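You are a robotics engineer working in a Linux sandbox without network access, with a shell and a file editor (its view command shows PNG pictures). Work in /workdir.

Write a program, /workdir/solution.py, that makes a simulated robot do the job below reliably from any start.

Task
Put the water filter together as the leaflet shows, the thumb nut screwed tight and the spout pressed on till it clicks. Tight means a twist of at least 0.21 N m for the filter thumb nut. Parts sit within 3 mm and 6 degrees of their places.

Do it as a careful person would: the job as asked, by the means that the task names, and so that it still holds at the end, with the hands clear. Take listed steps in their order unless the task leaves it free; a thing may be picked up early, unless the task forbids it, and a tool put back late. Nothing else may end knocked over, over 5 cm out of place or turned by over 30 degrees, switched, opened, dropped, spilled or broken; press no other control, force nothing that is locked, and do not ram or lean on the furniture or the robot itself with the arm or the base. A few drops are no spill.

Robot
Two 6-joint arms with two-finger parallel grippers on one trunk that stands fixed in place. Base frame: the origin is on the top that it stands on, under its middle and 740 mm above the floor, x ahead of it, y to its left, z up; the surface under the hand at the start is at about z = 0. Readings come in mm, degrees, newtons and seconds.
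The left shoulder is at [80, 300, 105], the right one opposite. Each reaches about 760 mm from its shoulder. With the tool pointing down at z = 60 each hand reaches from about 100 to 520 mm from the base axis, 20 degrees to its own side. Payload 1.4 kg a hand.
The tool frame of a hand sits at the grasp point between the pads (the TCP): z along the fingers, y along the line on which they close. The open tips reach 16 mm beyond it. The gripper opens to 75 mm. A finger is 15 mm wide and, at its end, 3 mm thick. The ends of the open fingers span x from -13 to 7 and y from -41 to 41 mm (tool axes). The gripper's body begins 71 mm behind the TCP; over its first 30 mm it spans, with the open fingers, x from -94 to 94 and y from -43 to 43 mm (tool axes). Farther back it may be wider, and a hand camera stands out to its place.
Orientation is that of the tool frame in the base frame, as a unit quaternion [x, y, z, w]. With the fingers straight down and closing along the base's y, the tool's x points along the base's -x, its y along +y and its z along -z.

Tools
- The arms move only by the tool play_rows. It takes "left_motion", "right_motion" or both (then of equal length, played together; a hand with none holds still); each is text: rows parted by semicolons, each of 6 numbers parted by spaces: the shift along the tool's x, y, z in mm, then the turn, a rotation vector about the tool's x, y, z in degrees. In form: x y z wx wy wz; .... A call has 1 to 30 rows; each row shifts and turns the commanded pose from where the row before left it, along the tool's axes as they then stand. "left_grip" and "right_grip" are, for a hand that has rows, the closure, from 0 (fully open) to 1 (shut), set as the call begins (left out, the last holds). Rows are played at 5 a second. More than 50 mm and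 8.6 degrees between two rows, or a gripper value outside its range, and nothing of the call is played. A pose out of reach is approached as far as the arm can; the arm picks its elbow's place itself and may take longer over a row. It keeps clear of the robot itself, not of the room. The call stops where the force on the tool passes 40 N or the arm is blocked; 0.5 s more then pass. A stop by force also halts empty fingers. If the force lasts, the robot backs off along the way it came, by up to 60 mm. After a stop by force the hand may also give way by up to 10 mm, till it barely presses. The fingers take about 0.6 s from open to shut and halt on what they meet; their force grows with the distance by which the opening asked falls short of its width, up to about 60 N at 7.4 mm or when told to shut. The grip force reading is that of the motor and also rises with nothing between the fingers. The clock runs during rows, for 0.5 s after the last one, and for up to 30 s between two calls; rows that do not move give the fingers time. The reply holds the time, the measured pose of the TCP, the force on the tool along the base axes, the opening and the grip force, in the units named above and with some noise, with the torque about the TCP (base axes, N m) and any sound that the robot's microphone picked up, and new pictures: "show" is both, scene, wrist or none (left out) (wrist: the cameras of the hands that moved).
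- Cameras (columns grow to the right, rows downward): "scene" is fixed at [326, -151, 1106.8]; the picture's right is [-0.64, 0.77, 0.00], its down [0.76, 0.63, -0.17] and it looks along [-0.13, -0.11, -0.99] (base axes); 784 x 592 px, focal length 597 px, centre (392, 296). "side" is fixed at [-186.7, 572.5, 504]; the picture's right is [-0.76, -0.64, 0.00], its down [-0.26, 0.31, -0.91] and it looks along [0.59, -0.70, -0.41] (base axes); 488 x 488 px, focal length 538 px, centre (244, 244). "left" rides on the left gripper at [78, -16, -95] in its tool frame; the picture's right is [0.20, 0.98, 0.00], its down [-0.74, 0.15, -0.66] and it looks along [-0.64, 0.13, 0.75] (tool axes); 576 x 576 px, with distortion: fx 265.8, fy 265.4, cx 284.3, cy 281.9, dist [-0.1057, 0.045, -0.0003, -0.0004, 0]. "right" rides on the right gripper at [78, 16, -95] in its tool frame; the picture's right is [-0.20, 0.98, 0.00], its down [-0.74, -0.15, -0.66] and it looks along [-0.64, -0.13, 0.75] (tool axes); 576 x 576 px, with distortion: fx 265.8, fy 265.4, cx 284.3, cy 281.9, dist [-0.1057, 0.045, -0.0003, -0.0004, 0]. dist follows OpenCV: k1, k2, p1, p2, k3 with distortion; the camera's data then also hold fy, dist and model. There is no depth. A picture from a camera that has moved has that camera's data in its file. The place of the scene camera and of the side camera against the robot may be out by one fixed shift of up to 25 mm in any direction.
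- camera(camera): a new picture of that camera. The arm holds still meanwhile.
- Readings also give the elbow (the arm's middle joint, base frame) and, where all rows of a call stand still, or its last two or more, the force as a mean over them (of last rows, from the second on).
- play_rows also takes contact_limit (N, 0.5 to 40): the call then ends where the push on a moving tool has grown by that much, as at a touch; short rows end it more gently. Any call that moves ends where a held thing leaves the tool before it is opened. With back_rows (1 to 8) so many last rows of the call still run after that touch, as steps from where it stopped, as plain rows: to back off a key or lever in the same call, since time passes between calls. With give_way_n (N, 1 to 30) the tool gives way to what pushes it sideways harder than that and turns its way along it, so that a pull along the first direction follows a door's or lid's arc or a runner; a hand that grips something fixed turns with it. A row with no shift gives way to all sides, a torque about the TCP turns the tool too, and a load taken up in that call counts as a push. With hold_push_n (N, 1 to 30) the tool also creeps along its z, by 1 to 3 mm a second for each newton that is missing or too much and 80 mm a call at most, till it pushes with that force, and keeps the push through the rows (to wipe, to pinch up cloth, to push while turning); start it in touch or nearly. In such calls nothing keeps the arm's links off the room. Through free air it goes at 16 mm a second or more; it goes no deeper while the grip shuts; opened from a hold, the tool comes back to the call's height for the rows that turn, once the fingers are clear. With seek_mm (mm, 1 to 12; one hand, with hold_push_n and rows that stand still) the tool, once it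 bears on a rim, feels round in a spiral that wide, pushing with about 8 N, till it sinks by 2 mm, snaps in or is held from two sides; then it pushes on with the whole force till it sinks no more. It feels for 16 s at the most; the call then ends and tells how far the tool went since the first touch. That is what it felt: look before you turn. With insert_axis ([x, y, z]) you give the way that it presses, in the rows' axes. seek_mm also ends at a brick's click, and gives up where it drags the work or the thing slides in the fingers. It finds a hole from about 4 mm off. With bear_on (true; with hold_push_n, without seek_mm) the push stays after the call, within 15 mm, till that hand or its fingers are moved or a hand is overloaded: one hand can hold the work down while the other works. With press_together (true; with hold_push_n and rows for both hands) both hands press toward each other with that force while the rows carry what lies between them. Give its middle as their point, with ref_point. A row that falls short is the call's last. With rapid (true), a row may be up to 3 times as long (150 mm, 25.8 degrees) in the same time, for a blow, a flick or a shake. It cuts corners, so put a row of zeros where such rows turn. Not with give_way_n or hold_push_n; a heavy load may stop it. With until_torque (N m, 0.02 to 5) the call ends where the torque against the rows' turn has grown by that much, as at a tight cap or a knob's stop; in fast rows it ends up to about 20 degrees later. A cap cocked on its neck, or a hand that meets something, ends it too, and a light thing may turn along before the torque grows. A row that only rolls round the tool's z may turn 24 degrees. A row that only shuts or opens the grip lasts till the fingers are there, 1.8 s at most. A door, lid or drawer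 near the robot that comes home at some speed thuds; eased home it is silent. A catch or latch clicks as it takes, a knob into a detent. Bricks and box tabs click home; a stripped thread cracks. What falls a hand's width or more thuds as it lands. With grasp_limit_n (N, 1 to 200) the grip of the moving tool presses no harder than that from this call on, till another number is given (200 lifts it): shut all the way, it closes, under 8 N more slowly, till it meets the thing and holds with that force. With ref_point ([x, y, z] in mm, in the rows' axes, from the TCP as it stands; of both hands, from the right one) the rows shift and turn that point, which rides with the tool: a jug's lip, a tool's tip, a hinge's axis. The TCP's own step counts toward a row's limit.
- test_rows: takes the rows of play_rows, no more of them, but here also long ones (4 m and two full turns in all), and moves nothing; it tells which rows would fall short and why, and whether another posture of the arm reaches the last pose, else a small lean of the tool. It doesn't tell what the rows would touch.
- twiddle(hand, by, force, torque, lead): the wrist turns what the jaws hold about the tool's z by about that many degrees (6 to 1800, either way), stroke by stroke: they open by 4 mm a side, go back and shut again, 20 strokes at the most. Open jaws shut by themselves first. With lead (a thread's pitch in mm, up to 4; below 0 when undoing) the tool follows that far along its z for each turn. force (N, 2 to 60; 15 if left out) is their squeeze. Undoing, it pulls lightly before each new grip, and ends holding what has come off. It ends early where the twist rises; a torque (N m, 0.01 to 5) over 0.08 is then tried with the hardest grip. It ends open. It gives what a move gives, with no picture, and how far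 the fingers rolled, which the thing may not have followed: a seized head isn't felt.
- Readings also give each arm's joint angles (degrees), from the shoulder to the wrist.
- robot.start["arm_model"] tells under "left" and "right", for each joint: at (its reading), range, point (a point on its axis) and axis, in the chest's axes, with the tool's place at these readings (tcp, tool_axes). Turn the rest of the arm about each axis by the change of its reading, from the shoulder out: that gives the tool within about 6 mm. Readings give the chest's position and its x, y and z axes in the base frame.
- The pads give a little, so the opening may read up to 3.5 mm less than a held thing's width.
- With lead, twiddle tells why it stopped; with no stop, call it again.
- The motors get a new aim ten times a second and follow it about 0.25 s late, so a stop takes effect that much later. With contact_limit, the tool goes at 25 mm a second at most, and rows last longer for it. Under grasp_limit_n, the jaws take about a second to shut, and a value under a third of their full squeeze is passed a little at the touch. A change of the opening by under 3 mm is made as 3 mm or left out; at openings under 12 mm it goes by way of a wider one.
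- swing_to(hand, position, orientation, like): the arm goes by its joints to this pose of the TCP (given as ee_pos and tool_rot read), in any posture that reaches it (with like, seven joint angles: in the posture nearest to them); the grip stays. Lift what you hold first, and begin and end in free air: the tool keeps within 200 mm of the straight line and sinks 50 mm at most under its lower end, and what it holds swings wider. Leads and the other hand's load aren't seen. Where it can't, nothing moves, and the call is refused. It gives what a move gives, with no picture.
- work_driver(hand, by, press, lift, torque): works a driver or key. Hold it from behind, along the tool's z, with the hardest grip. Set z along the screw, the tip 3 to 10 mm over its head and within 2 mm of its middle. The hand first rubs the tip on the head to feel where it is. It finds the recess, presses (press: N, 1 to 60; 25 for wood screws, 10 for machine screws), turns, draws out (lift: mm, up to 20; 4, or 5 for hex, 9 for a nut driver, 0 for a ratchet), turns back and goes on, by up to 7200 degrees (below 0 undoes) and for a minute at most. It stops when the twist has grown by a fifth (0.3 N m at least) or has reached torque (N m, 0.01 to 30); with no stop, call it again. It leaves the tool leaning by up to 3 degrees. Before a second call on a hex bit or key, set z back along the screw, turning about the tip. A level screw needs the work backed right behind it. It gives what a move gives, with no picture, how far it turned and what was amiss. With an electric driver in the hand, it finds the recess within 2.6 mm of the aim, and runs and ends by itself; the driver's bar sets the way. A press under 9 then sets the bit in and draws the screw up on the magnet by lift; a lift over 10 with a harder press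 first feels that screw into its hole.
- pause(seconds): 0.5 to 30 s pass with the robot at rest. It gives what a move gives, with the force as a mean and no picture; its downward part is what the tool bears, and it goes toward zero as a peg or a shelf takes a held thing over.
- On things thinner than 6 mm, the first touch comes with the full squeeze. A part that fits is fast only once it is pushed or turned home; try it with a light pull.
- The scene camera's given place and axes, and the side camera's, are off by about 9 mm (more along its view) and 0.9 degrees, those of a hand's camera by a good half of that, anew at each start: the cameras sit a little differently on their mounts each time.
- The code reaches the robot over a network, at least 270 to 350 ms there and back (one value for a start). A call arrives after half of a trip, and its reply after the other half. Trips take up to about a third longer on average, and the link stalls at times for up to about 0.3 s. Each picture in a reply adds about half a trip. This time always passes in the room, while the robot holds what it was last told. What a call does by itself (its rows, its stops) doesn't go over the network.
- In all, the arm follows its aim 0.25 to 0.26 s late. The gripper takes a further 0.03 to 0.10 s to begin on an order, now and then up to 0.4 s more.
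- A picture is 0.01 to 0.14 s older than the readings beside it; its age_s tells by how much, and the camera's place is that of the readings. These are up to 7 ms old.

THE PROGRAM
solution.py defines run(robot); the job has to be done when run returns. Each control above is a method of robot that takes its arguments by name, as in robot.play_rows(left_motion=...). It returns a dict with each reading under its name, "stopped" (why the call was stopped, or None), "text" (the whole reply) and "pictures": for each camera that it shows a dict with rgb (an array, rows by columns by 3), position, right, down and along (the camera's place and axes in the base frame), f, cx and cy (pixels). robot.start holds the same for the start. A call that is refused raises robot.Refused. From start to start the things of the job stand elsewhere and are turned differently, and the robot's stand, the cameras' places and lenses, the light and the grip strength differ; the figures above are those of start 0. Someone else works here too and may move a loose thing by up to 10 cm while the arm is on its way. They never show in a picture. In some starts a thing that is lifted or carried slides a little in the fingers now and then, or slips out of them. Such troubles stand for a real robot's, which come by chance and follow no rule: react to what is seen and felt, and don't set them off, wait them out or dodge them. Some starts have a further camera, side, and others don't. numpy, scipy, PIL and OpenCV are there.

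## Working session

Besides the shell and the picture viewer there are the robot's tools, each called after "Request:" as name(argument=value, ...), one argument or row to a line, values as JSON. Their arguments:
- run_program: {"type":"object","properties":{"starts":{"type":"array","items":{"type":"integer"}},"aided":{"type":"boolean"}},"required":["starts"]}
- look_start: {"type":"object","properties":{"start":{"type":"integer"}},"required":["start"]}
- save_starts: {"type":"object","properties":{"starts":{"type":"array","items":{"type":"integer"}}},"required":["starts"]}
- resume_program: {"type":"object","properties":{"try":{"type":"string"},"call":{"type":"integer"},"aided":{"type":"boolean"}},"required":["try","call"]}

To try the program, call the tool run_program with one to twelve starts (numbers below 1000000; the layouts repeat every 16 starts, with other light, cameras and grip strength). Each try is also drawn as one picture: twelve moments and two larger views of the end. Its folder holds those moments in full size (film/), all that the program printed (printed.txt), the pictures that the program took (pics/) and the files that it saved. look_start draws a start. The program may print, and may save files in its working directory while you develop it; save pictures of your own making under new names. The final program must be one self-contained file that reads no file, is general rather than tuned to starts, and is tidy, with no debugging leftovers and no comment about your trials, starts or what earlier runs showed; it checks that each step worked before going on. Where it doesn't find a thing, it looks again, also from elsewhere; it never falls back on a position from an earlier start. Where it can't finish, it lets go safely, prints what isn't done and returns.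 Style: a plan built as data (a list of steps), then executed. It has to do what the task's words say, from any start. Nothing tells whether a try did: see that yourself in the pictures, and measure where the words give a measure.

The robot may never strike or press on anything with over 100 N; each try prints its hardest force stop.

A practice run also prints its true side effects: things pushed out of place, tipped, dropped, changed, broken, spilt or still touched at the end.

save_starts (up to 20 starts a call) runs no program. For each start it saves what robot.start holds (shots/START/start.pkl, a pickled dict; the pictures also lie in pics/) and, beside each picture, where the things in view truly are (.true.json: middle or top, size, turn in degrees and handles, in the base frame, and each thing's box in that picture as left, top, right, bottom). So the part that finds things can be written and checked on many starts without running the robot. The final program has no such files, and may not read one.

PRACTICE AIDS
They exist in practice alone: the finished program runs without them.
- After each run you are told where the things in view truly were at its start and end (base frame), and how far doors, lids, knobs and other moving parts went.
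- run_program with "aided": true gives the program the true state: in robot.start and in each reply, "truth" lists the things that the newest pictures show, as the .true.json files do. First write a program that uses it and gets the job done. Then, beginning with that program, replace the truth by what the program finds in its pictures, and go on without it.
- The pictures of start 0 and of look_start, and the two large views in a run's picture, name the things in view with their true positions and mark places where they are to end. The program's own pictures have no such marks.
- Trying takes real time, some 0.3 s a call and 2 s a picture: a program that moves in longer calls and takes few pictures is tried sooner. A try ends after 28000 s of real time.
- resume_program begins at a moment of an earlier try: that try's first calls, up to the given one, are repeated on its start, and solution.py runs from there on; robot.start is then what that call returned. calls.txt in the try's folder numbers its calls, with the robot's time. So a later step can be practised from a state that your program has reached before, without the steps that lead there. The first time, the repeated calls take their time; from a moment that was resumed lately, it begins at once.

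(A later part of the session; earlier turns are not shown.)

```bash
cd /workdir && python3 mkfinal.py && python3 lint.py; cp solution.py old/final_d.py; sed -n 1,400p solution.py
```

```text
2131 lines; longest 124
undefined set()
[(120, 31), (130, 0), (135, 0), (140, 0)]
"""Put the water filter together: stack its parts on the rod, screw the thumb nut tight, press the spout on.

Things are found by laying models of their edges onto the pictures. One joint estimate holds their
places together with the errors of the arms and cameras, so that each look at a part and its pin
corrects the hand as well. PLAN, at the end, lists the steps; each checks its own result.
"""

from contextlib import suppress
from copy import copy
from functools import cache, partial
from itertools import product

import cv2
import numpy as np
from scipy.linalg import block_diag
from scipy.spatial.transform import Rotation

# ---------------------------------------------------------------- geometry

EX, EY, EZ = np.eye(3)
TOOL_DOWN = np.diag([-1.0, 1.0, -1.0])


def turn(axis, degrees):
    return cv2.Rodrigues(np.asarray(axis, float) * np.radians(degrees))[0]


def rotvec(matrix):
    return Rotation.from_matrix(matrix).as_rotvec(degrees=True)


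def unit(vector):
    return np.asarray(vector, float) / np.linalg.norm(vector)


def wrap(degrees):
    return (degrees + 180.0) % 360.0 - 180.0


def bearing(vector):
    return np.degrees(np.arctan2(vector[1], vector[0]))


def heading(degrees):
    return np.array([np.cos(np.radians(degrees)), np.sin(np.radians(degrees)), 0.0])


def righted(axes):
    """The same axes, turned the shortest way till their z points up."""
    across = np.cross(axes[:, 2], EZ)
    return turn(unit(across + 1e-9), np.degrees(np.arctan2(np.linalg.norm(across), axes[2, 2]))) @ axes


def at_height(point, z):
    return np.array([point[0], point[1], z], float)


def attitude(yaw, pitch):
    """Tool axes with level jaws and the fingers leaning from straight down toward `yaw`."""
    return turn(EZ, yaw) @ turn(EY, -pitch) @ TOOL_DOWN


class Pose:
    """A rigid placement: axes (columns) and origin."""

    def __init__(self, axes=None, origin=(0.0, 0.0, 0.0)):
        self.axes = np.eye(3) if axes is None else np.asarray(axes, float)
        self.origin = np.asarray(origin, float)

    def __mul__(self, other):
        return Pose(self.axes @ other.axes, self.axes @ other.origin + self.origin)

    def __call__(self, points):
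        return np.asarray(points, float) @ self.axes.T + self.origin

    def inverse(self):
        return Pose(self.axes.T, -self.axes.T @ self.origin)

    def nudged(self, step):
        """Shifted by step[:3] (mm) and turned about the origin by step[3:] (degrees), outer axes."""
        return Pose(turn(step[3:], 1.0) @ self.axes, self.origin + step[:3])

    def toppled(self):
        return self.axes[2, 2] < 0.5

    def minus(self, other):
        return np.r_[self.origin - other.origin, rotvec(self.axes @ other.axes.T)]


UPRIGHT = Pose()


class Kinematics:
    """Joints: waist, shoulder, elbow, wrist pitch, wrist swing, roll; measured from the arm's foot."""

    UPPER, FORE, FORE_RISE, WRIST = 264.0, 252.25, 13.76, 73.8
    TCP = np.array([44.0, 0.0, 166.5])
    LOW = np.array([-140.0, -88.0, 2.0, -88.0, -88.0, -118.0])
    HIGH = np.array([140.0, 118.0, 160.0, 88.0, 88.0, 118.0])

    @classmethod
    def chain(cls, q):
        """Elbow and wrist positions, and the pose of the tool."""
        waist = turn(EZ, q[0])
        a, b = np.radians([q[1], q[1] + q[2] - cls.FORE_RISE])
        elbow = np.array([20.0 + cls.UPPER * np.sin(a), 0.0, cls.UPPER * np.cos(a)])
        wrist = elbow + cls.FORE * np.array([np.sin(b), 0.0, np.cos(b)])
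        pitched = turn(EY, q[1] + q[2] + q[3] - 180.0)
        axes = waist @ pitched @ turn(EX, q[4]) @ turn(EZ, q[5]) @ TOOL_DOWN
        return waist @ elbow, waist @ wrist, Pose(axes, waist @ (wrist - cls.WRIST * pitched[:, 2]) + axes @ cls.TCP)

    @classmethod
    def forward(cls, q):
        return cls.chain(q)[2]

    @classmethod
    def inverse(cls, pose):
        """Joint angles for a pose; beyond the length of the arm the elbow comes out straight."""
        centre = pose(-cls.TCP)
        waist = bearing(centre)
        m = turn(EZ, -waist) @ pose.axes @ TOOL_DOWN
        pitch, swing, roll = np.arctan2(m[0, 2], m[2, 2]), -np.arcsin(m[1, 2]), np.arctan2(m[1, 0], m[1, 1])
        out = np.hypot(centre[0], centre[1]) - 20.0 + cls.WRIST * np.sin(pitch)
        up = centre[2] + cls.WRIST * np.cos(pitch)
        bend = np.arccos(np.clip((out ** 2 + up ** 2 - cls.UPPER ** 2 - cls.FORE ** 2) / (2 * cls.UPPER * cls.FORE), -1, 1))
        shoulder = np.arctan2(out, up) - np.arctan2(cls.FORE * np.sin(bend), cls.UPPER + cls.FORE * np.cos(bend))
        elbow = bend + np.radians(cls.FORE_RISE)
        return np.r_[waist, np.degrees([shoulder, elbow, pitch + np.pi - shoulder - elbow, swing, roll])]

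    @classmethod
    def margin(cls, q):
        """Degrees left to the nearest joint stop or to a stretched elbow."""
        return min(np.min(q - cls.LOW), np.min(cls.HIGH - q), q[2] - 30.0)

    @classmethod
    def linkage(cls, q):
        """A point on each joint's axis, the axes, and the pose of the tool."""
        elbow, wrist, tool = cls.chain(q)
        centre = tool(-cls.TCP)
        level = heading(q[0] + 90.0)
        points = np.array([[0.0, 0.0, 0.0], 20.0 * heading(q[0]), elbow, wrist, centre, centre])
        return points, np.array([EZ, level, level, level, np.cross(level, unit(wrist - centre)), -tool.axes[:, 2]]), tool

    @classmethod
    def twists(cls, q):
        """The shift (at the foot) and turn that a degree of each joint gives the hand."""
        points, axes, _ = cls.linkage(q)
        return np.vstack([np.radians(np.cross(points, axes)).T, axes.T])

    @classmethod
    def loads(cls, q):
        """The levers (dm) by which like weights at the elbow, wrist and hand turn each joint."""
        points, axes, tool = cls.linkage(q)
        weights = [(points[2], 2), (points[3], 3), (tool([-40.0, 0.0, -110.0]), 6)]
        return sum((axes[:, 1] * (at[0] - points[:, 0]) - axes[:, 0] * (at[1] - points[:, 1])) * (np.arange(6) < borne)
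                   for at, borne in weights) / 100.0


# ---------------------------------------------------------------- what is known, and how well

class Belief:
    """The joint covariance of everything that the pictures refine: arms, cameras and things."""

    def __init__(self):
        self.members = []
        self.cover = np.zeros((0, 0))

    def join(self, member, spread):
        member.slots = len(self.cover) + np.arange(len(spread))
        self.members.append(member)
        self.cover = block_diag(self.cover, np.diag(np.square(spread)))

    def shift(self, step):
        for member in self.members:
            member.shift(step[member.slots])

    def loosen(self, slots, spread, keep=1.0):
        factor = np.ones(len(self.cover))
        factor[slots] = keep
        self.cover *= np.outer(factor, factor)
        self.cover[slots, slots] += np.square(spread)


def levered(jacobian, lever):
    """The Jacobian of a point that rides on a frame, `lever` away from its origin."""
    return np.vstack([jacobian[:3] + np.radians(np.cross(jacobian[3:].T, lever).T), jacobian[3:]])


class Frame:
    """An uncertain placement, in the room or riding on a parent."""

    def __init__(self, belief, local, spread, parent=None):
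        self.belief, self.local, self.parent = belief, local, parent
        belief.join(self, spread)

    @property
    def pose(self):
        return self.parent.pose * self.local if self.parent else self.local

    def shift(self, step):
        self.local = self.local.nudged(step)

    def put(self, pose, spread, parent=None):
        self.local, self.parent = parent.pose.inverse() * pose if parent else pose, parent
        self.belief.loosen(self.slots, spread, keep=0.0)

    def loosen(self, spread, pivot=None):
        """Allow for a further shift, and a turn about a pivot (in the parent's axes)."""
        root = levered(np.diag(spread), np.zeros(3) if pivot is None else self.local.origin - pivot)
        self.belief.cover[np.ix_(self.slots, self.slots)] += root @ root.T

    def jacobian(self):
        """Shift and turn of the frame, in the room's axes, for each entry of the belief."""
        result, axes = np.zeros((6, len(self.belief.cover))), np.eye(3)
        if self.parent:
            axes = self.parent.pose.axes
            result = levered(self.parent.jacobian(), axes @ self.local.origin)
        result[:, self.slots] = block_diag(axes, axes)
        return result


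# ---------------------------------------------------------------- pictures

TONES = np.array([[0.3, 0.5, 0.2], [0.8, -0.8, 0.0], [0.35, 0.35, -0.7]], np.float32)


def told_pose(picture):
    u, _, v = np.linalg.svd(np.array([picture["right"], picture["down"], picture["along"]], float).T)
    return Pose(u @ v, picture["position"])


def sample(image, pixels):
    """Values of an image at an array of (column, row) pairs with two leading axes."""
    return cv2.remap(image, pixels.astype(np.float32), None, cv2.INTER_LINEAR, borderMode=cv2.BORDER_REPLICATE)


def ramp(value, low, high):
    return np.clip((value - low) / (high - low), 0.0, 1.0)


class View:
    """A picture with its lens, prepared for measuring edges and colours."""

    def __init__(self, picture, camera):
        self.rgb, self.camera, self.eye = np.asarray(picture["rgb"]), camera, camera.pose
        self.focal = np.array([picture["f"], picture.get("fy", picture["f"])], float)
        self.centre = np.array([picture["cx"], picture["cy"]], float) - 0.5
        self.radial = np.array(picture.get("dist", [0.0, 0.0])[:2], float)
        self.smooth = cv2.GaussianBlur(self.rgb.astype(np.float32), (0, 0), 0.7)
        self.tones = cv2.transform(np.sqrt(self.smooth + 8.0) * 16.0, TONES)
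        self.open = np.pad(np.ones(np.array(self.rgb.shape[:2]) - 8, np.float32), 4)
        self.burnt = cv2.erode(np.float32(self.smooth.min(2) > 246.0), np.ones((3, 3), np.uint8))
        self.maps, self.in_front = {}, None

    def project(self, points):
        """Pixels of points given in the camera's axes."""
        flat = points[..., :2] / np.maximum(points[..., 2:], 1.0)
        r2 = np.minimum(flat[..., :1] ** 2 + flat[..., 1:] ** 2, 4.0)
        return flat * (1 + self.radial[0] * r2 + self.radial[1] * r2 ** 2) * self.focal + self.centre

    def shows(self, points):
        """Which points of the room lie in the picture; for a hand's camera only the near ones count."""
        seen = self.eye.inverse()(points)
        pixels = self.project(seen)
        return ((seen[:, 2] > 40.0) & (np.linalg.norm(seen, axis=1) < (610.0 if self.camera.parent else np.inf))
                & np.all((pixels > 0.0) & (pixels < self.open.shape[::-1]), 1))

    def brightness(self, points):
        """The typical brightness at some points of the room."""
        return np.median(sample(self.smooth, self.project(self.eye.inverse()(points))[None]))

    def glare(self):
        """The share of the picture that is burnt out to plain white."""
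        return np.average(self.burnt, weights=self.open)

    def trace(self, points, halves):
        """Pixels, half lengths (as vectors) and normals of edge pieces given in the camera's axes."""
        pixels = self.project(points)
        along = (self.project(points + 0.1 * halves) - pixels) * 10.0
        return pixels, along, along[..., ::-1] * [1.0, -1.0] / (np.linalg.norm(along, axis=-1, keepdims=True) + 1e-9)

    def block(self, points):
        """Leave out of all measuring what lies behind the hull of these points (camera's axes)."""
        hull = cv2.convexHull(np.clip(self.project(points), -3000, 3000).astype(np.int32))
        cv2.fillConvexPoly(self.open, hull, 0.0)
        cv2.polylines(self.open, [hull], True, 0.0, 6)

    def nearest_edges(self, pixels, along, normals, spread, gains):
        """For each piece, the offset of the likeliest edge along its normal and a weight for it."""
        reach = np.ceil(2.5 * spread + 2.0)
        offsets = np.arange(-reach, reach + 0.01, 0.5)
        line = pixels[:, None] + offsets[:, None] * normals[:, None]
        profile = sum(sample(self.smooth, line + k * along[:, None]) for k in np.linspace(-0.8, 0.8, 5)) / 5.0 + 8.0
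        profile = (5.3 * profile ** 1.5 / profile.mean(1, keepdims=True)) @ TONES.T * gains
        strength = np.linalg.norm(profile[:, 2:] - profile[:, :-2], axis=-1)
        before, here, after = strength[:, :-2], strength[:, 1:-1], strength[:, 2:]
        peak = (here > before) & (here >= after)
        place = offsets[2:-2] + 0.25 * (before - after) / np.minimum(before - 2 * here + after, -1e-6) * peak
        clear = np.maximum(here ** 2 - 2.0 * sample(self.slopes(gains)[1], pixels[:, None]), 0.0)
        odds = peak * clear / (clear + 16.0) * (1 + here / 30.0) * np.exp(-0.5 * (place / spread) ** 2)
        pick = np.arange(len(pixels)), np.argmax(odds, 1)
        return place[pick], odds[pick] / (odds.sum(1) + 0.15)

    def slopes(self, gains):
        """Maps of the edges' doubled direction, and of the grain: the energy of slopes that follow no edge."""
        if gains not in self.maps:
            smooth = cv2.GaussianBlur(self.tones, (0, 0), 0.5) * np.float32(gains)
            dx, dy = (cv2.Sobel(smooth, cv2.CV_32F, *d, scale=0.125) for d in ((1, 0), (0, 1)))
            tensor = np.dstack([np.sum(dx * dx - dy * dy, -1), np.sum(2 * dx * dy, -1), np.sum(dx * dx + dy * dy, -1)])
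            a, b, energy = cv2.split(cv2.GaussianBlur(tensor, (0, 0), 3.0))
            grain = cv2.erode(energy - np.hypot(a, b), np.ones((9, 9), np.uint8))
            self.maps[gains] = tensor[..., :2] * (self.open / (tensor[..., 2] + 12.0))[..., None], grain
        return self.maps[gains]

    def edge_support(self, pixels, normals, blur, gains):
        """Up to 1 for each piece: how clearly an edge with that normal runs through it."""
        if (gains, blur) not in self.maps:
            self.maps[gains, blur] = cv2.GaussianBlur(self.slopes(gains)[0], (0, 0), blur) * np.hypot(1.0, blur / 2.0)
        field = sample(self.maps[gains, blur], pixels)
        nx, ny = normals[..., 0], normals[..., 1]
        return np.clip(field[..., 0] * (nx * nx - ny * ny) + field[..., 1] * 2 * nx * ny, -0.1, 1.0)

    def colours(self):
        """For each colour name, a map of how well the pixels answer to it."""
        if "colours" not in self.maps:
            pixels = self.smooth[::6, ::6].reshape(-1, 3)
            light = pixels.mean(1)
            plain = (np.ptp(pixels, axis=1) < 0.25 * light) & (light > np.median(light))
            grey = np.median(pixels[plain], axis=0) if plain.any() else np.full(3, 170.0)
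            hue, rich, value = cv2.split(cv2.cvtColor((self.smooth + 5.0) / grey.astype(np.float32), cv2.COLOR_RGB2HSV))
            dull = ramp(rich, 0.6, 0.4)
            self.maps["colours"] = {
                "red": ramp(np.abs(wrap(hue)), 22, 12) * ramp(rich, 0.25, 0.45),
                "orange": ramp(np.abs(hue - 30), 20, 13) * ramp(rich, 0.3, 0.5),
                "blue": ramp(np.abs(hue - 218), 30, 18) * ramp(rich, 0.3, 0.5),
                "white": ramp(value, 0.8, 1.1) * ramp(rich, 0.3, 0.2),
                "pale": ramp(value, 0.65, 0.95) * ramp(rich, 0.33, 0.23),
                "black": ramp(value, 0.55, 0.3) * dull,
                "slate": ramp(value, 0.9, 0.7) * ramp(value, 0.1, 0.2) * dull * ramp(np.abs(hue - 205), 70, 45)}
        return self.maps["colours"]


# ---------------------------------------------------------------- shapes

class Shape:
    """Edges of a thing as short pieces, and the upright tubes that it fills.

    A piece with a radius is the outline of a round bar. An edge shows where one of its two
    faces is turned to the camera; a soft edge only where the other one is turned away.
    `gains` weigh the steps in brightness, red to green and yellow to blue at its edges,
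    `fuzz` is the error of their place in pixels, and `least` the share of them that has to match.
    """

    def __init__(self, height, radius, turns=None, gains=(1.0, 1.0, 1.0), fuzz=0.5, least=0.55):
        self.height, self.radius, self.gains, self.fuzz, self.least = height, radius, gains, fuzz, least
        self.turns, self.turned = turns, turns is not None
        self.pieces = np.zeros((0, 14))
        self.tubes = []
        self.hull = []
        self.coats = []
        self.postures = []

    def curve(self, points, radius=0.0, faces=None):
        points = np.asarray(points, float)
        half = np.diff(points, axis=0) / 2.0
        outward = np.cross(half, EZ) / np.linalg.norm(half, axis=1, keepdims=True)
        normals = {"up": EZ + 0 * half, "down": -EZ + 0 * half, "out": outward, "in": -outward, "any": 0 * half}
        first, second, *soft = (faces or "any any").split()
        for signed in (radius, -radius) if radius else (0.0,):
            rows = np.c_[points[:-1] + half, half, np.full(len(half), signed), normals[first], normals[second],
                         np.full(len(half), len(soft))]
            self.pieces = np.vstack([self.pieces, rows])
        return self

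    def circle(self, radius, z, faces=None, x=0.0, bar=0.0, density=1.3):
        count = int(np.clip(radius * density, 10, 40))
        return self.curve([heading(a) * radius / np.cos(np.pi / count) + [x, 0.0, z]
                           for a in np.linspace(0.0, 360.0, count + 1)], bar, faces)

    def bar(self, radius, low, high, x=0.0, step=6.0):
        count = max(int((high - low) / step + 0.5), 1)
        return self.curve([[x, 0.0, z] for z in np.linspace(low, high, count + 1)], radius)

    def solid(self, radius, low, high, x=0.0, bore=0.0):
        self.tubes.append((x, bore, radius, low, high))
        return self

    def post(self, radius, low, high, x=0.0, bore=0.0, foot="out down", chamfer=0.0):
        self.bar(radius, low, high, x).circle(radius - chamfer, high, "up out", x)
        if foot:
            self.circle(radius - chamfer, low, foot, x)
        if bore:
            self.circle(bore, high, "up up", x)
        return self.solid(radius, low, high, x, bore)

    def oblong(self, length, width, corner, z, faces, x=0.0, step=8.0):
        """A rectangle with round corners."""
        points = []
        for k, (sx, sy) in enumerate([(1, 1), (-1, 1), (-1, -1), (1, -1)]):
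            centre = np.array([x + sx * (length / 2 - corner), sy * (width / 2 - corner), z])
```

```bash
cd /workdir && sed -n 401,815p solution.py
```

```text
            points += [centre + corner * heading(90 * k + a) for a in np.linspace(0, 90, 6)]
            side = (width if k % 2 else length) - 2 * corner
            shares = np.linspace(0, side, int(side / step) + 1)[1:-1]
            points += list(points[-1] + np.outer(shares, heading(90 * k + 180)))
        return self.curve(points + points[:1], 0.0, faces)

    def paint(self, colour, radii, z, x=0.0, count=8):
        """Points on circles at which the thing has this colour."""
        self.coats.append((colour, np.array([heading(a + 20.0 * r) * r + [x, 0.0, z] for r in radii
                                             for a in np.arange(count) * 360.0 / count])))
        return self

    def bulk(self, radius, low, high, x=0.0):
        """Room that the hand has to keep out of, though it hides nothing."""
        self.hull.append((x, 0.0, radius, low, high))
        return self

    def topples(self, height, tilt=90.0, spins=(0.0,)):
        """It may also lie on its side, with the middle of its axis at this height."""
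        self.postures = [Pose(turn(EY, tilt) @ turn(EZ, spin), height * EZ) * Pose(None, -self.height / 2.0 * EZ)
                         for spin in spins]
        return self

    def facing(self, eye):
        """Edge points and whether they show, for an eye given in the shape's own axes."""
        middle, half, radius = self.pieces[:, :3], self.pieces[:, 3:6], self.pieces[:, 6:7]
        sight = eye - middle
        sight = sight / np.linalg.norm(sight, axis=-1, keepdims=True)
        across = np.cross(half, sight)
        breadth = np.linalg.norm(across, axis=-1, keepdims=True)
        away, toward = np.sort([np.sum(sight * self.pieces[:, k:k + 3], -1) for k in (7, 10)], axis=0)
        turned = (toward > 0.08) & ((away < 0.05) | (self.pieces[:, 13] == 0.0))
        plain = ~self.pieces[:, 7:].any(1)
        slanted = breadth[..., 0] > 0.25 * np.linalg.norm(half, axis=1)
        return middle + radius * across / (breadth + 1e-9), (plain | turned) & slanted

    def hides(self, eye, points, slack):
        """Which of the points, given in the shape's own axes, lie behind its tubes."""
        hidden = np.zeros(len(points), bool)
        ray = eye - points
        ray[:, 2] += 1e-9
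        for x, inner, outer, low, high in self.tubes:
            ends = np.sort((np.array([[low - slack], [high + slack]]) - points[:, 2]) / ray[:, 2], axis=0)
            ends = np.clip(ends, 0.0, 1.0)
            flat = points[:, :2] - [x, 0.0]
            nearest = np.clip(-np.sum(flat * ray[:, :2], 1) / np.sum(ray[:, :2] ** 2, 1), *ends)
            reach = [np.linalg.norm(flat + t[:, None] * ray[:, :2], axis=1) for t in (*ends, nearest)]
            hidden |= (ends[1] > ends[0]) & (reach[2] < outer + slack) & (np.maximum(*reach[:2]) > inner - slack)
        return hidden


def tray_shape():
    shape = Shape(18.0, 110.0, (180.0, 7.5), (0.5, 0.5, 0.5))
    shape.oblong(225.4, 265.9, 13.0, 17.6, "in in", step=14.0).oblong(223.2, 265.5, 13.0, 0.7, "out out", step=14.0)
    return shape.paint("slate", (35, 70, 100), TRAY_FLOOR, count=12)


def cartridge(colour, radius, bore):
    return Shape(30.0, 22.0).post(radius, 0.2, 29.8, bore=bore).paint(colour, (11, 17), 30.0).topples(radius)


def disc_shape():
    shape = Shape(7.0, 22.0, gains=(0.3, 1.0, 2.0)).bar(22.1, 1.0, 6.0).solid(22.0, 0.6, 6.85, bore=6.5)
    shape.circle(22.0, 6.85, "up out soft", density=2.0).circle(21.85, 0.6, "out down", density=2.0)
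    return shape.paint("blue", (8, 20), 7.0)


def sleeve_shape():
    shape = Shape(116.0, 28.0, gains=(2.5, 2.5, 2.5), fuzz=1.3, least=0.46).bar(28.0, 0.0, 115.0)
    return shape.circle(27.8, 115.3).circle(27.9, 0.0, "out out").bulk(28.0, 0.0, 116.0).topples(28.0)


def plate_shape():
    """The base without its rod."""
    shape = Shape(164.0, 70.0, (360.0, 15.0))
    shape.oblong(149.2, 99.4, 26.0, 20.1, "up out", 19.5).oblong(148.0, 98.8, 26.0, 0.2, "out out", 19.5)
    shape.post(35.0, 22.0, 31.9, bore=30.4, foot="out out")
    shape.post(3.1, 27.0, 38.7, NIPPLE, foot=None).circle(9.9, 25.5, "up up", NIPPLE)
    shape.paint("white", (41,), 22.0).paint("white", (17,), 22.0, NIPPLE)
    return shape.bulk(55.0, 0.0, 22.0).bulk(55.0, 0.0, 22.0, 42.0)


def base_shape():
    shape = plate_shape().bar(5.9, 28.0, 131.0).circle(5.8, 131.0, "up out soft").solid(5.9, 28.0, 131.0)
    return shape.bar(3.9, 137.0, 162.0).circle(3.9, 134.6, "out out").circle(3.0, 164.0, "up out").solid(3.9, 131.0, 163.5)


def spout_shape():
    shape = Shape(120.0, 14.0, (360.0, 30.0)).bar(8.8, 0.0, 24.0).solid(8.8, 0.0, 24.0)
    shape.circle(8.7, 0.2, "out down", density=3.2).circle(8.8, 24.2, "up out", density=2.3)
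    shape.bar(3.7, 30.0, 96.0, step=11.0).solid(3.7, 24.0, 102.0)
    shape.bar(3.7, 88.0, 96.0, 40.4).circle(3.7, 87.5, "out down", 40.4).solid(3.7, 87.5, 102.0, 40.4)
    arch = np.array([[20.2 - 20.2 * np.cos(a), 0.0, 96.0 + 20.2 * np.sin(a)] for a in np.linspace(0, np.pi, 11)])
    for x, _, z in arch[2:-2]:
        shape.solid(3.2, z - 2.5, z + 2.5, x)
    shape.curve(arch, 3.7).bulk(4.0, 108.0, 119.0, 11.0).bulk(4.0, 108.0, 119.0, 29.0)
    return shape.topples(6.9, 93.0, (90.0, -90.0))


def finger_shape(gap, side):
    """The outlines of both fingers as the hand's own camera sees them."""
    lines = [(-1, (-4.3, 0.4, 17.9), (-55.6, -2.6, -39.0), 20), (-1, (4.9, -7.3, -9.3), (4.8, -3.1, 13.9), 6),
             (-1, (5.1, -25.1, -53.2), (5.2, -8.7, -14.4), 16), (-1, (4.8, -25.4, -60.4), (4.9, -25.3, -54.4), 4),
             (1, (-49.7, 2.1, -33.4), (-7.6, -0.5, 13.1), 18), (1, (-4.5, 0.0, 15.5), (3.4, 0.1, 15.8), 3),
             (1, (5.2, 2.9, 13.5), (5.3, 6.9, -9.8), 8), (1, (5.6, 8.3, -14.7), (5.6, 22.1, -47.4), 14),
             (1, (4.6, 23.6, -50.1), (4.3, 23.9, -62.7), 6)]
    shape = Shape(0.0, 0.0)
    for finger, start, end, count in lines:
        shape.curve((np.linspace(start, end, count + 1) + [0.0, finger * gap / 2, 0.0]) * [1, side, 1])
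    return shape


def hand_blocks(gap):
    """The hand as a few convex blocks, in the tool's axes."""
    tip = np.array([[-5, 0, 17], [5, 0, 17], [5, 3.5, 17], [-5, 3.5, 17], [6, 9, -12], [-60, 0, -42], [6, 0, -72]])
    root = np.array([[6, 9, -12], [6, 26, -53], [6, 27, -72], [-60, 0, -42], [-60, 25, -72], [-75, 0, -72], [6, 0, -72]])
    body = np.array([[x, y, z] for x in (-94, 0) for y in (-60, -30, 0, 30, 60) for z in (-62, -110)], float)
    return [(block + [0, gap / 2, 0]) * [1, finger, 1] for block in (tip, root) for finger in (-1, 1)] + [body]


def hand_balls(gap, side):
    """The hand as balls (x, y, z, radius) in the tool's axes."""
    finger = np.array([[2, 1.5, 14, 2], [-3, 1.5, 14, 2], [2, 2.5, 5, 3], [-10, 2.5, 6, 3],
                       [1, 3.5, -8, 4], [-21, 3.5, -8, 4], [-1, 7, -24, 7], [-18, 7, -24, 7],
                       [-33, 7, -24, 7], [-4, 11, -42, 10], [-26, 11, -42, 10], [-48, 11, -42, 10],
                       [-6, 14, -58, 12], [-34, 14, -58, 12], [-62, 14, -58, 12], [-82, 10, -62, 11]])
    body = [[x, y, -75.0, 13.0] for x in np.linspace(-82, -6, 6) for y in np.linspace(-33, 33, 5)]
    wrist = [[-44, 0, -125, 45], [-44, 0, -170, 45]]
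    camera = [[25, 5 * -side, -125, 14], [55, 10 * -side, -115, 14], [84, 16 * -side, -103, 19]]
    return np.vstack([(finger + [0, gap / 2, 0, 0]) * [1, f, 1, 1] for f in (-1, 1)] + [body, wrist, camera])


OPEN = 75.0
TIPS = np.array([-2.0, 0.0, 11.0])
NIPPLE = 72.0
FAINT = ("sleeve", "spout")
TRAY_FLOOR, RIBS = 6.0, 13.0
SHAPES = {
    "tray": tray_shape(),
    "ribs": Shape(RIBS, 0.0).curve([[9, -28, RIBS], [9, 28, RIBS]]).curve([[-9, -28, RIBS], [-9, 28, RIBS]]),
    "base": base_shape(),
    "plate": plate_shape(),
    "ring": Shape(4.0, 28.0).circle(25.7, 2.2, bar=2.3).paint("red", (26,), 3.0, count=16).bulk(28.0, 0.0, 4.0),
    "disc": disc_shape(),
    "carbon cartridge": cartridge("black", 22.1, 7.1),
    "resin cartridge": cartridge("orange", 22.2, 7.0),
    "mineral cartridge": cartridge("pale", 22.3, 6.4),
    "sleeve": sleeve_shape(),
    "lid": Shape(16.0, 29.5).post(29.7, 6.4, 15.1, bore=4.35, chamfer=0.3).paint("white", (12, 25), 16.0),
    "nut": Shape(20.0, 16.0, least=0.48).post(15.85, 3.65, 17.9, chamfer=0.5).paint("black", (7, 12), 18.0).topples(15.85),
    "spout": spout_shape(),
}


# ---------------------------------------------------------------- fitting shapes to pictures

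def lying(shift, yaw=0.0, tilt=0.03):
    """The uncertainty of a thing that rests on a level surface."""
    return np.array([shift, shift, 0.1, tilt, tilt, yaw])


class Thing(Frame):
    def __init__(self, belief, kind, pose, spread, parent=None, shape=None):
        super().__init__(belief, pose, spread, parent)
        self.kind, self.shape = kind, shape or SHAPES[kind]
        self.match = self.shown = 0.0
        self.found = self.confirmed = self.doubted = self.fallen = False
        self.clues, self.hints = [], []
        self.home, self.stray, self.pointing = pose.origin, 0.0, np.zeros(3)

    def doubt(self):
        """Note that it is not where it was, though probably within `stray` of its `home`."""
        if not self.doubted:
            self.clues, self.hints = [], []
        self.doubted = True

    def standing(self):
        """Whether it rests on the table or on other things, and is not in a hand."""
        return self.parent is None or isinstance(self.parent, Thing)

    def middle(self):
        return self.pose(self.shape.height / 2.0 * EZ)


class Outline:
    """The edge pieces of one thing that show in a view, and how they move with the belief."""

    def __init__(self, view, thing, others):
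        eye, pose = view.camera.pose, thing.pose
        points, facing = thing.shape.facing(pose.inverse()(eye.origin))
        points = pose(points)
        seen = eye.inverse()(points)
        unblocked = sample(view.open, view.project(seen)[None])[0] > 0.99
        free = facing & (seen[:, 2] > 15.0) & (unblocked | (thing is view.in_front))
        for other in others:
            if free.any() and other.shape.tubes:
                back = other.pose.inverse()
                slack = -0.7 if other is thing or thing.parent is other or thing.parent is other.parent is not None else 2.0
                free[free] = ~other.shape.hides(back(eye.origin), back(points[free]), slack)
        self.thing, self.count, self.share = thing, free.sum(), free.sum() / max(facing.sum(), 1)
        if self.count:
            halves = thing.shape.pieces[free, 3:6] @ pose.axes.T @ eye.axes
            self.pixels, self.along, self.normals = view.trace(seen[free], halves)
            if thing.kind == "base" and np.linalg.norm(self.along, axis=1).sum() > 125.0:
                self.share = max(self.share, 0.3)
            slopes = np.stack([view.project(seen[free] + 0.01 * axis) - self.pixels for axis in eye.axes], -1) * 100.0
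            lever = (points[free] - pose.origin)[:, None]
            relative = thing.jacobian() - levered(view.camera.jacobian(), pose.origin - eye.origin)
            self.motion = np.concatenate([slopes, np.radians(np.cross(lever, slopes))], -1) @ relative


def outlines(view, things, others):
    found = [Outline(view, thing, others) for thing in things]
    return [outline for outline in found if outline.count >= 10]


def coat_factor(view, shape, pixels_of):
    """Between 0.25 and 1: how well the picture has the shape's colours at `pixels_of` its spots."""
    factor = 1.0
    for colour, spots in shape.coats:
        coat = sample(view.colours()[colour], pixels_of(spots)).mean(1)
        factor = factor * (0.25 + 0.75 * ramp(coat, 0.05, 0.65)) ** (1.0 / len(shape.coats))
    return factor


def rough_step(cover, view, lines):
    """A draw from the belief that lays some outlines onto the picture's edges, by sampling."""
    random = np.random.default_rng(len(lines))
    values, vectors = np.linalg.eigh(cover)
    root = vectors * np.sqrt(np.maximum(values, 0.0))
    picks = [random.permutation(line.count)[:max(120 // len(lines), 36)] for line in lines]
    motions = [line.motion[pick] @ root for line, pick in zip(lines, picks)]
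    across = np.vstack([np.einsum("ka,kan->kn", line.normals[pick], motion)
                        for line, pick, motion in zip(lines, picks, motions)])
    _, sizes, ways = np.linalg.svd(across / np.sqrt(len(across)), False)
    if np.linalg.norm(sizes) < 0.7:
        return np.zeros(len(root))
    sizes, ways = sizes[sizes > 0.2][:7], ways[sizes > 0.2][:7]
    best, width = np.zeros((1, len(sizes))), np.full(len(sizes), 1.4)
    for blur in [b for b in (6.0, 6.0, 4.0, 3.0, 2.0) if b < 1.5 * np.linalg.norm(sizes)] + [1.4, 1.0, 0.7]:
        centres = best[random.integers(len(best), size=1500)]
        draws = np.vstack([best, centres + random.normal(size=centres.shape) * width])
        score = 0.0
        for line, pick, motion in zip(lines, picks, motions):
            shifts = (draws @ (motion @ ways.T).reshape(-1, len(sizes)).T).reshape(len(draws), -1, 2)
            support = view.edge_support(line.pixels[pick] + shifts, line.normals[pick], blur,
                                        line.thing.shape.gains).mean(1)
            if sizes[0] > 6.0:
                seen = view.camera.pose.inverse() * line.thing.pose
                support *= coat_factor(view, line.thing.shape,
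                                       lambda spots: view.project(seen(spots)) + shifts.mean(1)[:, None])
            score = score + support / len(lines)
        best = draws[np.argsort(0.004 * np.sum(draws ** 2, 1) - score)[:30]]
        width = np.minimum(0.7, (0.5 if blur < 6.0 else 0.8) * blur / sizes)
    return root @ ways.T @ best[0]


def refine(belief, view, things, others, prior, total, spreads):
    """Gauss-Newton on the edges, the belief being `total` away from its prior; gives both anew."""
    cover = prior
    for spread in spreads:
        rows, offsets, weights = [], [], []
        for line in outlines(view, things, others):
            offset, weight = view.nearest_edges(line.pixels, line.along, line.normals, spread, line.thing.shape.gains)
            telling = 1.0 - 0.75 * sample(view.burnt, line.pixels[None])[0]
            line.thing.match = np.average((np.abs(offset) < 1.2 * spread) * ramp(weight, 0.2, 0.6), weights=telling)
            rows.append(np.einsum("ka,kan->kn", line.normals, line.motion))
            offsets.append(offset)
            weights.append(weight / (line.thing.shape.fuzz ** 2 * (1.0 + line.count / 25.0)))
        if not rows:
            break
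        rows, offsets, weights = np.vstack(rows), np.concatenate(offsets), np.concatenate(weights)
        step = np.zeros(len(total))
        for _ in range(3):
            weighted = rows.T * (weights / (1.0 + ((offsets - rows @ step) / (0.7 * spread)) ** 2))
            cover = np.linalg.solve(np.eye(len(total)) + prior @ (weighted @ rows), prior)
            step = cover @ (weighted @ (offsets + rows @ total)) - total
        belief.shift(step)
        total = total + step
    view.eye = view.camera.pose
    return (cover + cover.T) / 2.0, total


def absorb(belief, view, things, others):
    """Match the things all together and the rest one by one; update the belief with those found."""
    prior, total, found = belief.cover.copy(), np.zeros(len(belief.cover)), []
    for thing in things:
        line = Outline(view, thing, others)
        thing.match, thing.found = 0.0, False
        near = np.linalg.norm(thing.pose(0.7 * thing.shape.height * EZ) - view.eye.origin) < 1.7 * view.focal[0]
        thing.shown = line.share * (near and line.count >= 16 and not (thing.fallen and thing.doubted))
    shown = sorted((thing for thing in things if thing.shown > 0.25),
                   key=lambda thing: (thing.kind in FAINT, thing.kind == "tray", thing.shown < 0.7))
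    trusted = [thing for thing in shown
               if thing.standing() and not thing.doubted and (thing.confirmed or thing.kind != "tray")]
    tries = [(trusted, 0.0)] + [([thing], 0.0) for thing in shown]
    tries += [([thing], 1.0) for thing in shown if thing.shown > 0.5 and not thing.parent]
    for group, nudge in tries:
        lines = outlines(view, [thing for thing in group if not thing.found], others)
        if not lines:
            continue
        group, extra = [line.thing for line in lines], np.zeros(len(total))
        extra[group[0].slots] = (nudge * lying(4.0, 5.0 * group[0].shape.turned)) ** 2
        loose = belief.cover + np.diag(extra)
        step = rough_step(loose, view, lines)
        belief.shift(step)
        cover, step = refine(belief, view, group, others, loose, step, (1.6, 1.1, 0.8))
        good = [line.thing for line in lines
                if line.thing.match > line.thing.shape.least + 0.1 * nudge + max(5.0 / line.count - 0.15, 0.0)]
        if 2 * len(good) < len(group):
            belief.shift(-step)
            continue
        if len(good) < len(group):
            cover, step = refine(belief, view, good, others, loose, step, (1.0, 0.8))
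        belief.cover, prior, total, found = cover, prior + np.diag(extra), total + step, found + good
        for thing in good:
            thing.found = True
    belief.cover, _ = refine(belief, view, found, others, prior, total, (1.0, 0.8))


def unexplained(view, things):
    """The same view with the things that are known left out."""
    rest = copy(view)
    rest.open, rest.maps = view.open.copy(), {"colours": view.colours()}
    for thing in things:
        points = (view.eye.inverse() * thing.pose)(thing.shape.pieces[:, :3])
        if thing.kind == "tray":
            for point, pixel in zip(points, view.project(points)):
                if point[2] > 40.0:
                    radius = int(1.0 + 8.0 * view.focal[0] / np.linalg.norm(point))
                    cv2.circle(rest.open, pixel.astype(int), radius, 0.0, -1)
        elif thing.kind not in ("ribs", "spout") and points[:, 2].min() > 20.0:
            rest.block(points[(thing.shape.pieces[:, 2] < 40.0) | (thing.kind != "base")])
    return rest


def likeness(views, shape, axes, origins, blur, most):
    """How well some views show the shape at each of some places that lie close together.

    The lower, middle and upper third of the outline all have to show; `blur` is in mm.
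    """
    support, room, count = np.zeros((3, len(origins), 3))
    for view in views:
        eye = view.eye
        back = eye.inverse()
        points, facing = shape.facing(axes.T @ (eye.origin - origins.mean(0)))
        pick = np.flatnonzero(facing)
        pick = pick[np.argsort(shape.pieces[pick, 2], kind="stable")][np.linspace(0, len(pick) - 1, most).astype(int)]
        pixels, _, normals = view.trace(back(origins[:, None] + points[pick] @ axes.T),
                                        shape.pieces[pick, 3:6] @ axes.T @ eye.axes)
        scale = view.focal[0] / np.linalg.norm(eye.origin - origins.mean(0))
        width = 2.0 ** np.round(np.log2(np.clip(blur * scale, 0.5, 8.0)))
        free = sample(view.open, pixels)
        coat = coat_factor(view, shape, lambda spots: view.project(back(origins[:, None] + spots @ axes.T)))
        edges = view.edge_support(pixels, normals, width, shape.gains) * free
        support += (edges.T * coat).T.reshape(len(origins), 3, -1).mean(2)
        room += free.reshape(len(origins), 3, -1).mean(2)
        count += 1.0
    return np.prod(np.maximum(support / np.maximum(room, 0.7 * count ** 0.7), 0.02), 1) ** (1.0 / 3.0)


def sightings(views, shape, posture, low, high, rest):
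    """The best places (score, pose) for a shape in a posture between two corners, best first.

    `rest` turns points of the table into the places at which the thing could stand there.
    """
    def scores(origins, yaw, blur, most):
        pose = Pose(turn(EZ, yaw)) * posture
        return likeness(views, shape, pose.axes, origins + pose.origin, blur * step, most)

    span = shape.turns if posture is UPRIGHT else (360.0, 12.0 if shape.height > 50.0 else 30.0)
    turns = np.arange(0.0, *span) if span else np.zeros(1)
    step = float(np.clip(shape.radius / 6.0, 3.0 if posture is UPRIGHT else 5.0, 12.0))
    tile = np.mgrid[:16, :16, :1].reshape(3, -1).T * step
    seeds = []
    for corner in np.mgrid[low[0]:high[0]:16 * step, low[1]:high[1]:16 * step].reshape(2, -1).T:
        origins = tile + at_height(corner, 0.0)
        origins = rest(origins[np.all(origins[:, :2] < high[:2], 1)])
        origins = origins[views[-1].shows(origins)]
        for yaw in turns if len(origins) else ():
            score = scores(origins, yaw, 0.4, 48)
            seeds += [(score[k], origins[k], yaw) for k in np.argsort(-score)[:3]]
    seeds.sort(key=lambda seed: -seed[0])
    tried, found = [], []
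    for _, origin, yaw in seeds:
        if len(found) < 8 and all(np.linalg.norm(origin - o) > 2.5 * step or abs(wrap(yaw - y)) > 65.0 for o, y in tried):
            tried.append((origin, yaw))
            for share, blur, wide in ((0.5, 0.2, 2), (0.2, 0.08, 10), (0.08, 0.0, 2)):
                origins = origin + (np.mgrid[-2:3, -2:3, :1].reshape(3, -1).T * share * step)
                yaws = yaw + (np.arange(-wide, wide + 1) * share * span[1] if span else turns)
                table = np.array([scores(origins, y, blur, 150) for y in yaws])
                i, k = np.unravel_index(np.argmax(table), table.shape)
                origin, yaw = origins[k], yaws[i]
            found.append((table.max(), Pose(turn(EZ, yaw), origin) * posture))
    return sorted(found, key=lambda pair: -pair[0])


# ---------------------------------------------------------------- arms

class Trouble(Exception):
    """A step cannot be done."""


class Mishap(Trouble):
    """A step went wrong in a way that a new attempt may put right."""


class Arm:
    """One arm: where its hand truly is, and how to lead its joints through their friction."""

    BAND = np.array([0.48, 0.38, 1.07, 1.2, 0.8, 0.8])
    BAND_PER_LOAD = np.array([0.0, 0.14, 0.0, 0.0, 1.6, 0.0])
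    SAG = np.array([0.0, 0.07, 0.22, 0.28, 0.48, 0.0])
    LASH = np.array([0.18, 0.05, 0.03, 0.06, 0.2, 0.05])
    SLACK = np.array([0.07, 0.04, 0.04, 0.08, 0.1, 0.1])
```

```bash
cd /workdir && awk '/^# -+ the (work )?cell|^# -+ the room/{f=1} /^# -+ holds/{f=0} f' solution.py | head -400; grep -n "^# ---" solution.py
```

```text
18:# ---------------------------------------------------------------- geometry
159:# ---------------------------------------------------------------- what is known, and how well
222:# ---------------------------------------------------------------- pictures
343:# ---------------------------------------------------------------- shapes
555:# ---------------------------------------------------------------- fitting shapes to pictures
798:# ---------------------------------------------------------------- arms
1032:# ---------------------------------------------------------------- the work place
1380:# ---------------------------------------------------------------- holds
1437:# ---------------------------------------------------------------- the job
2085:# ---------------------------------------------------------------- the plan
```

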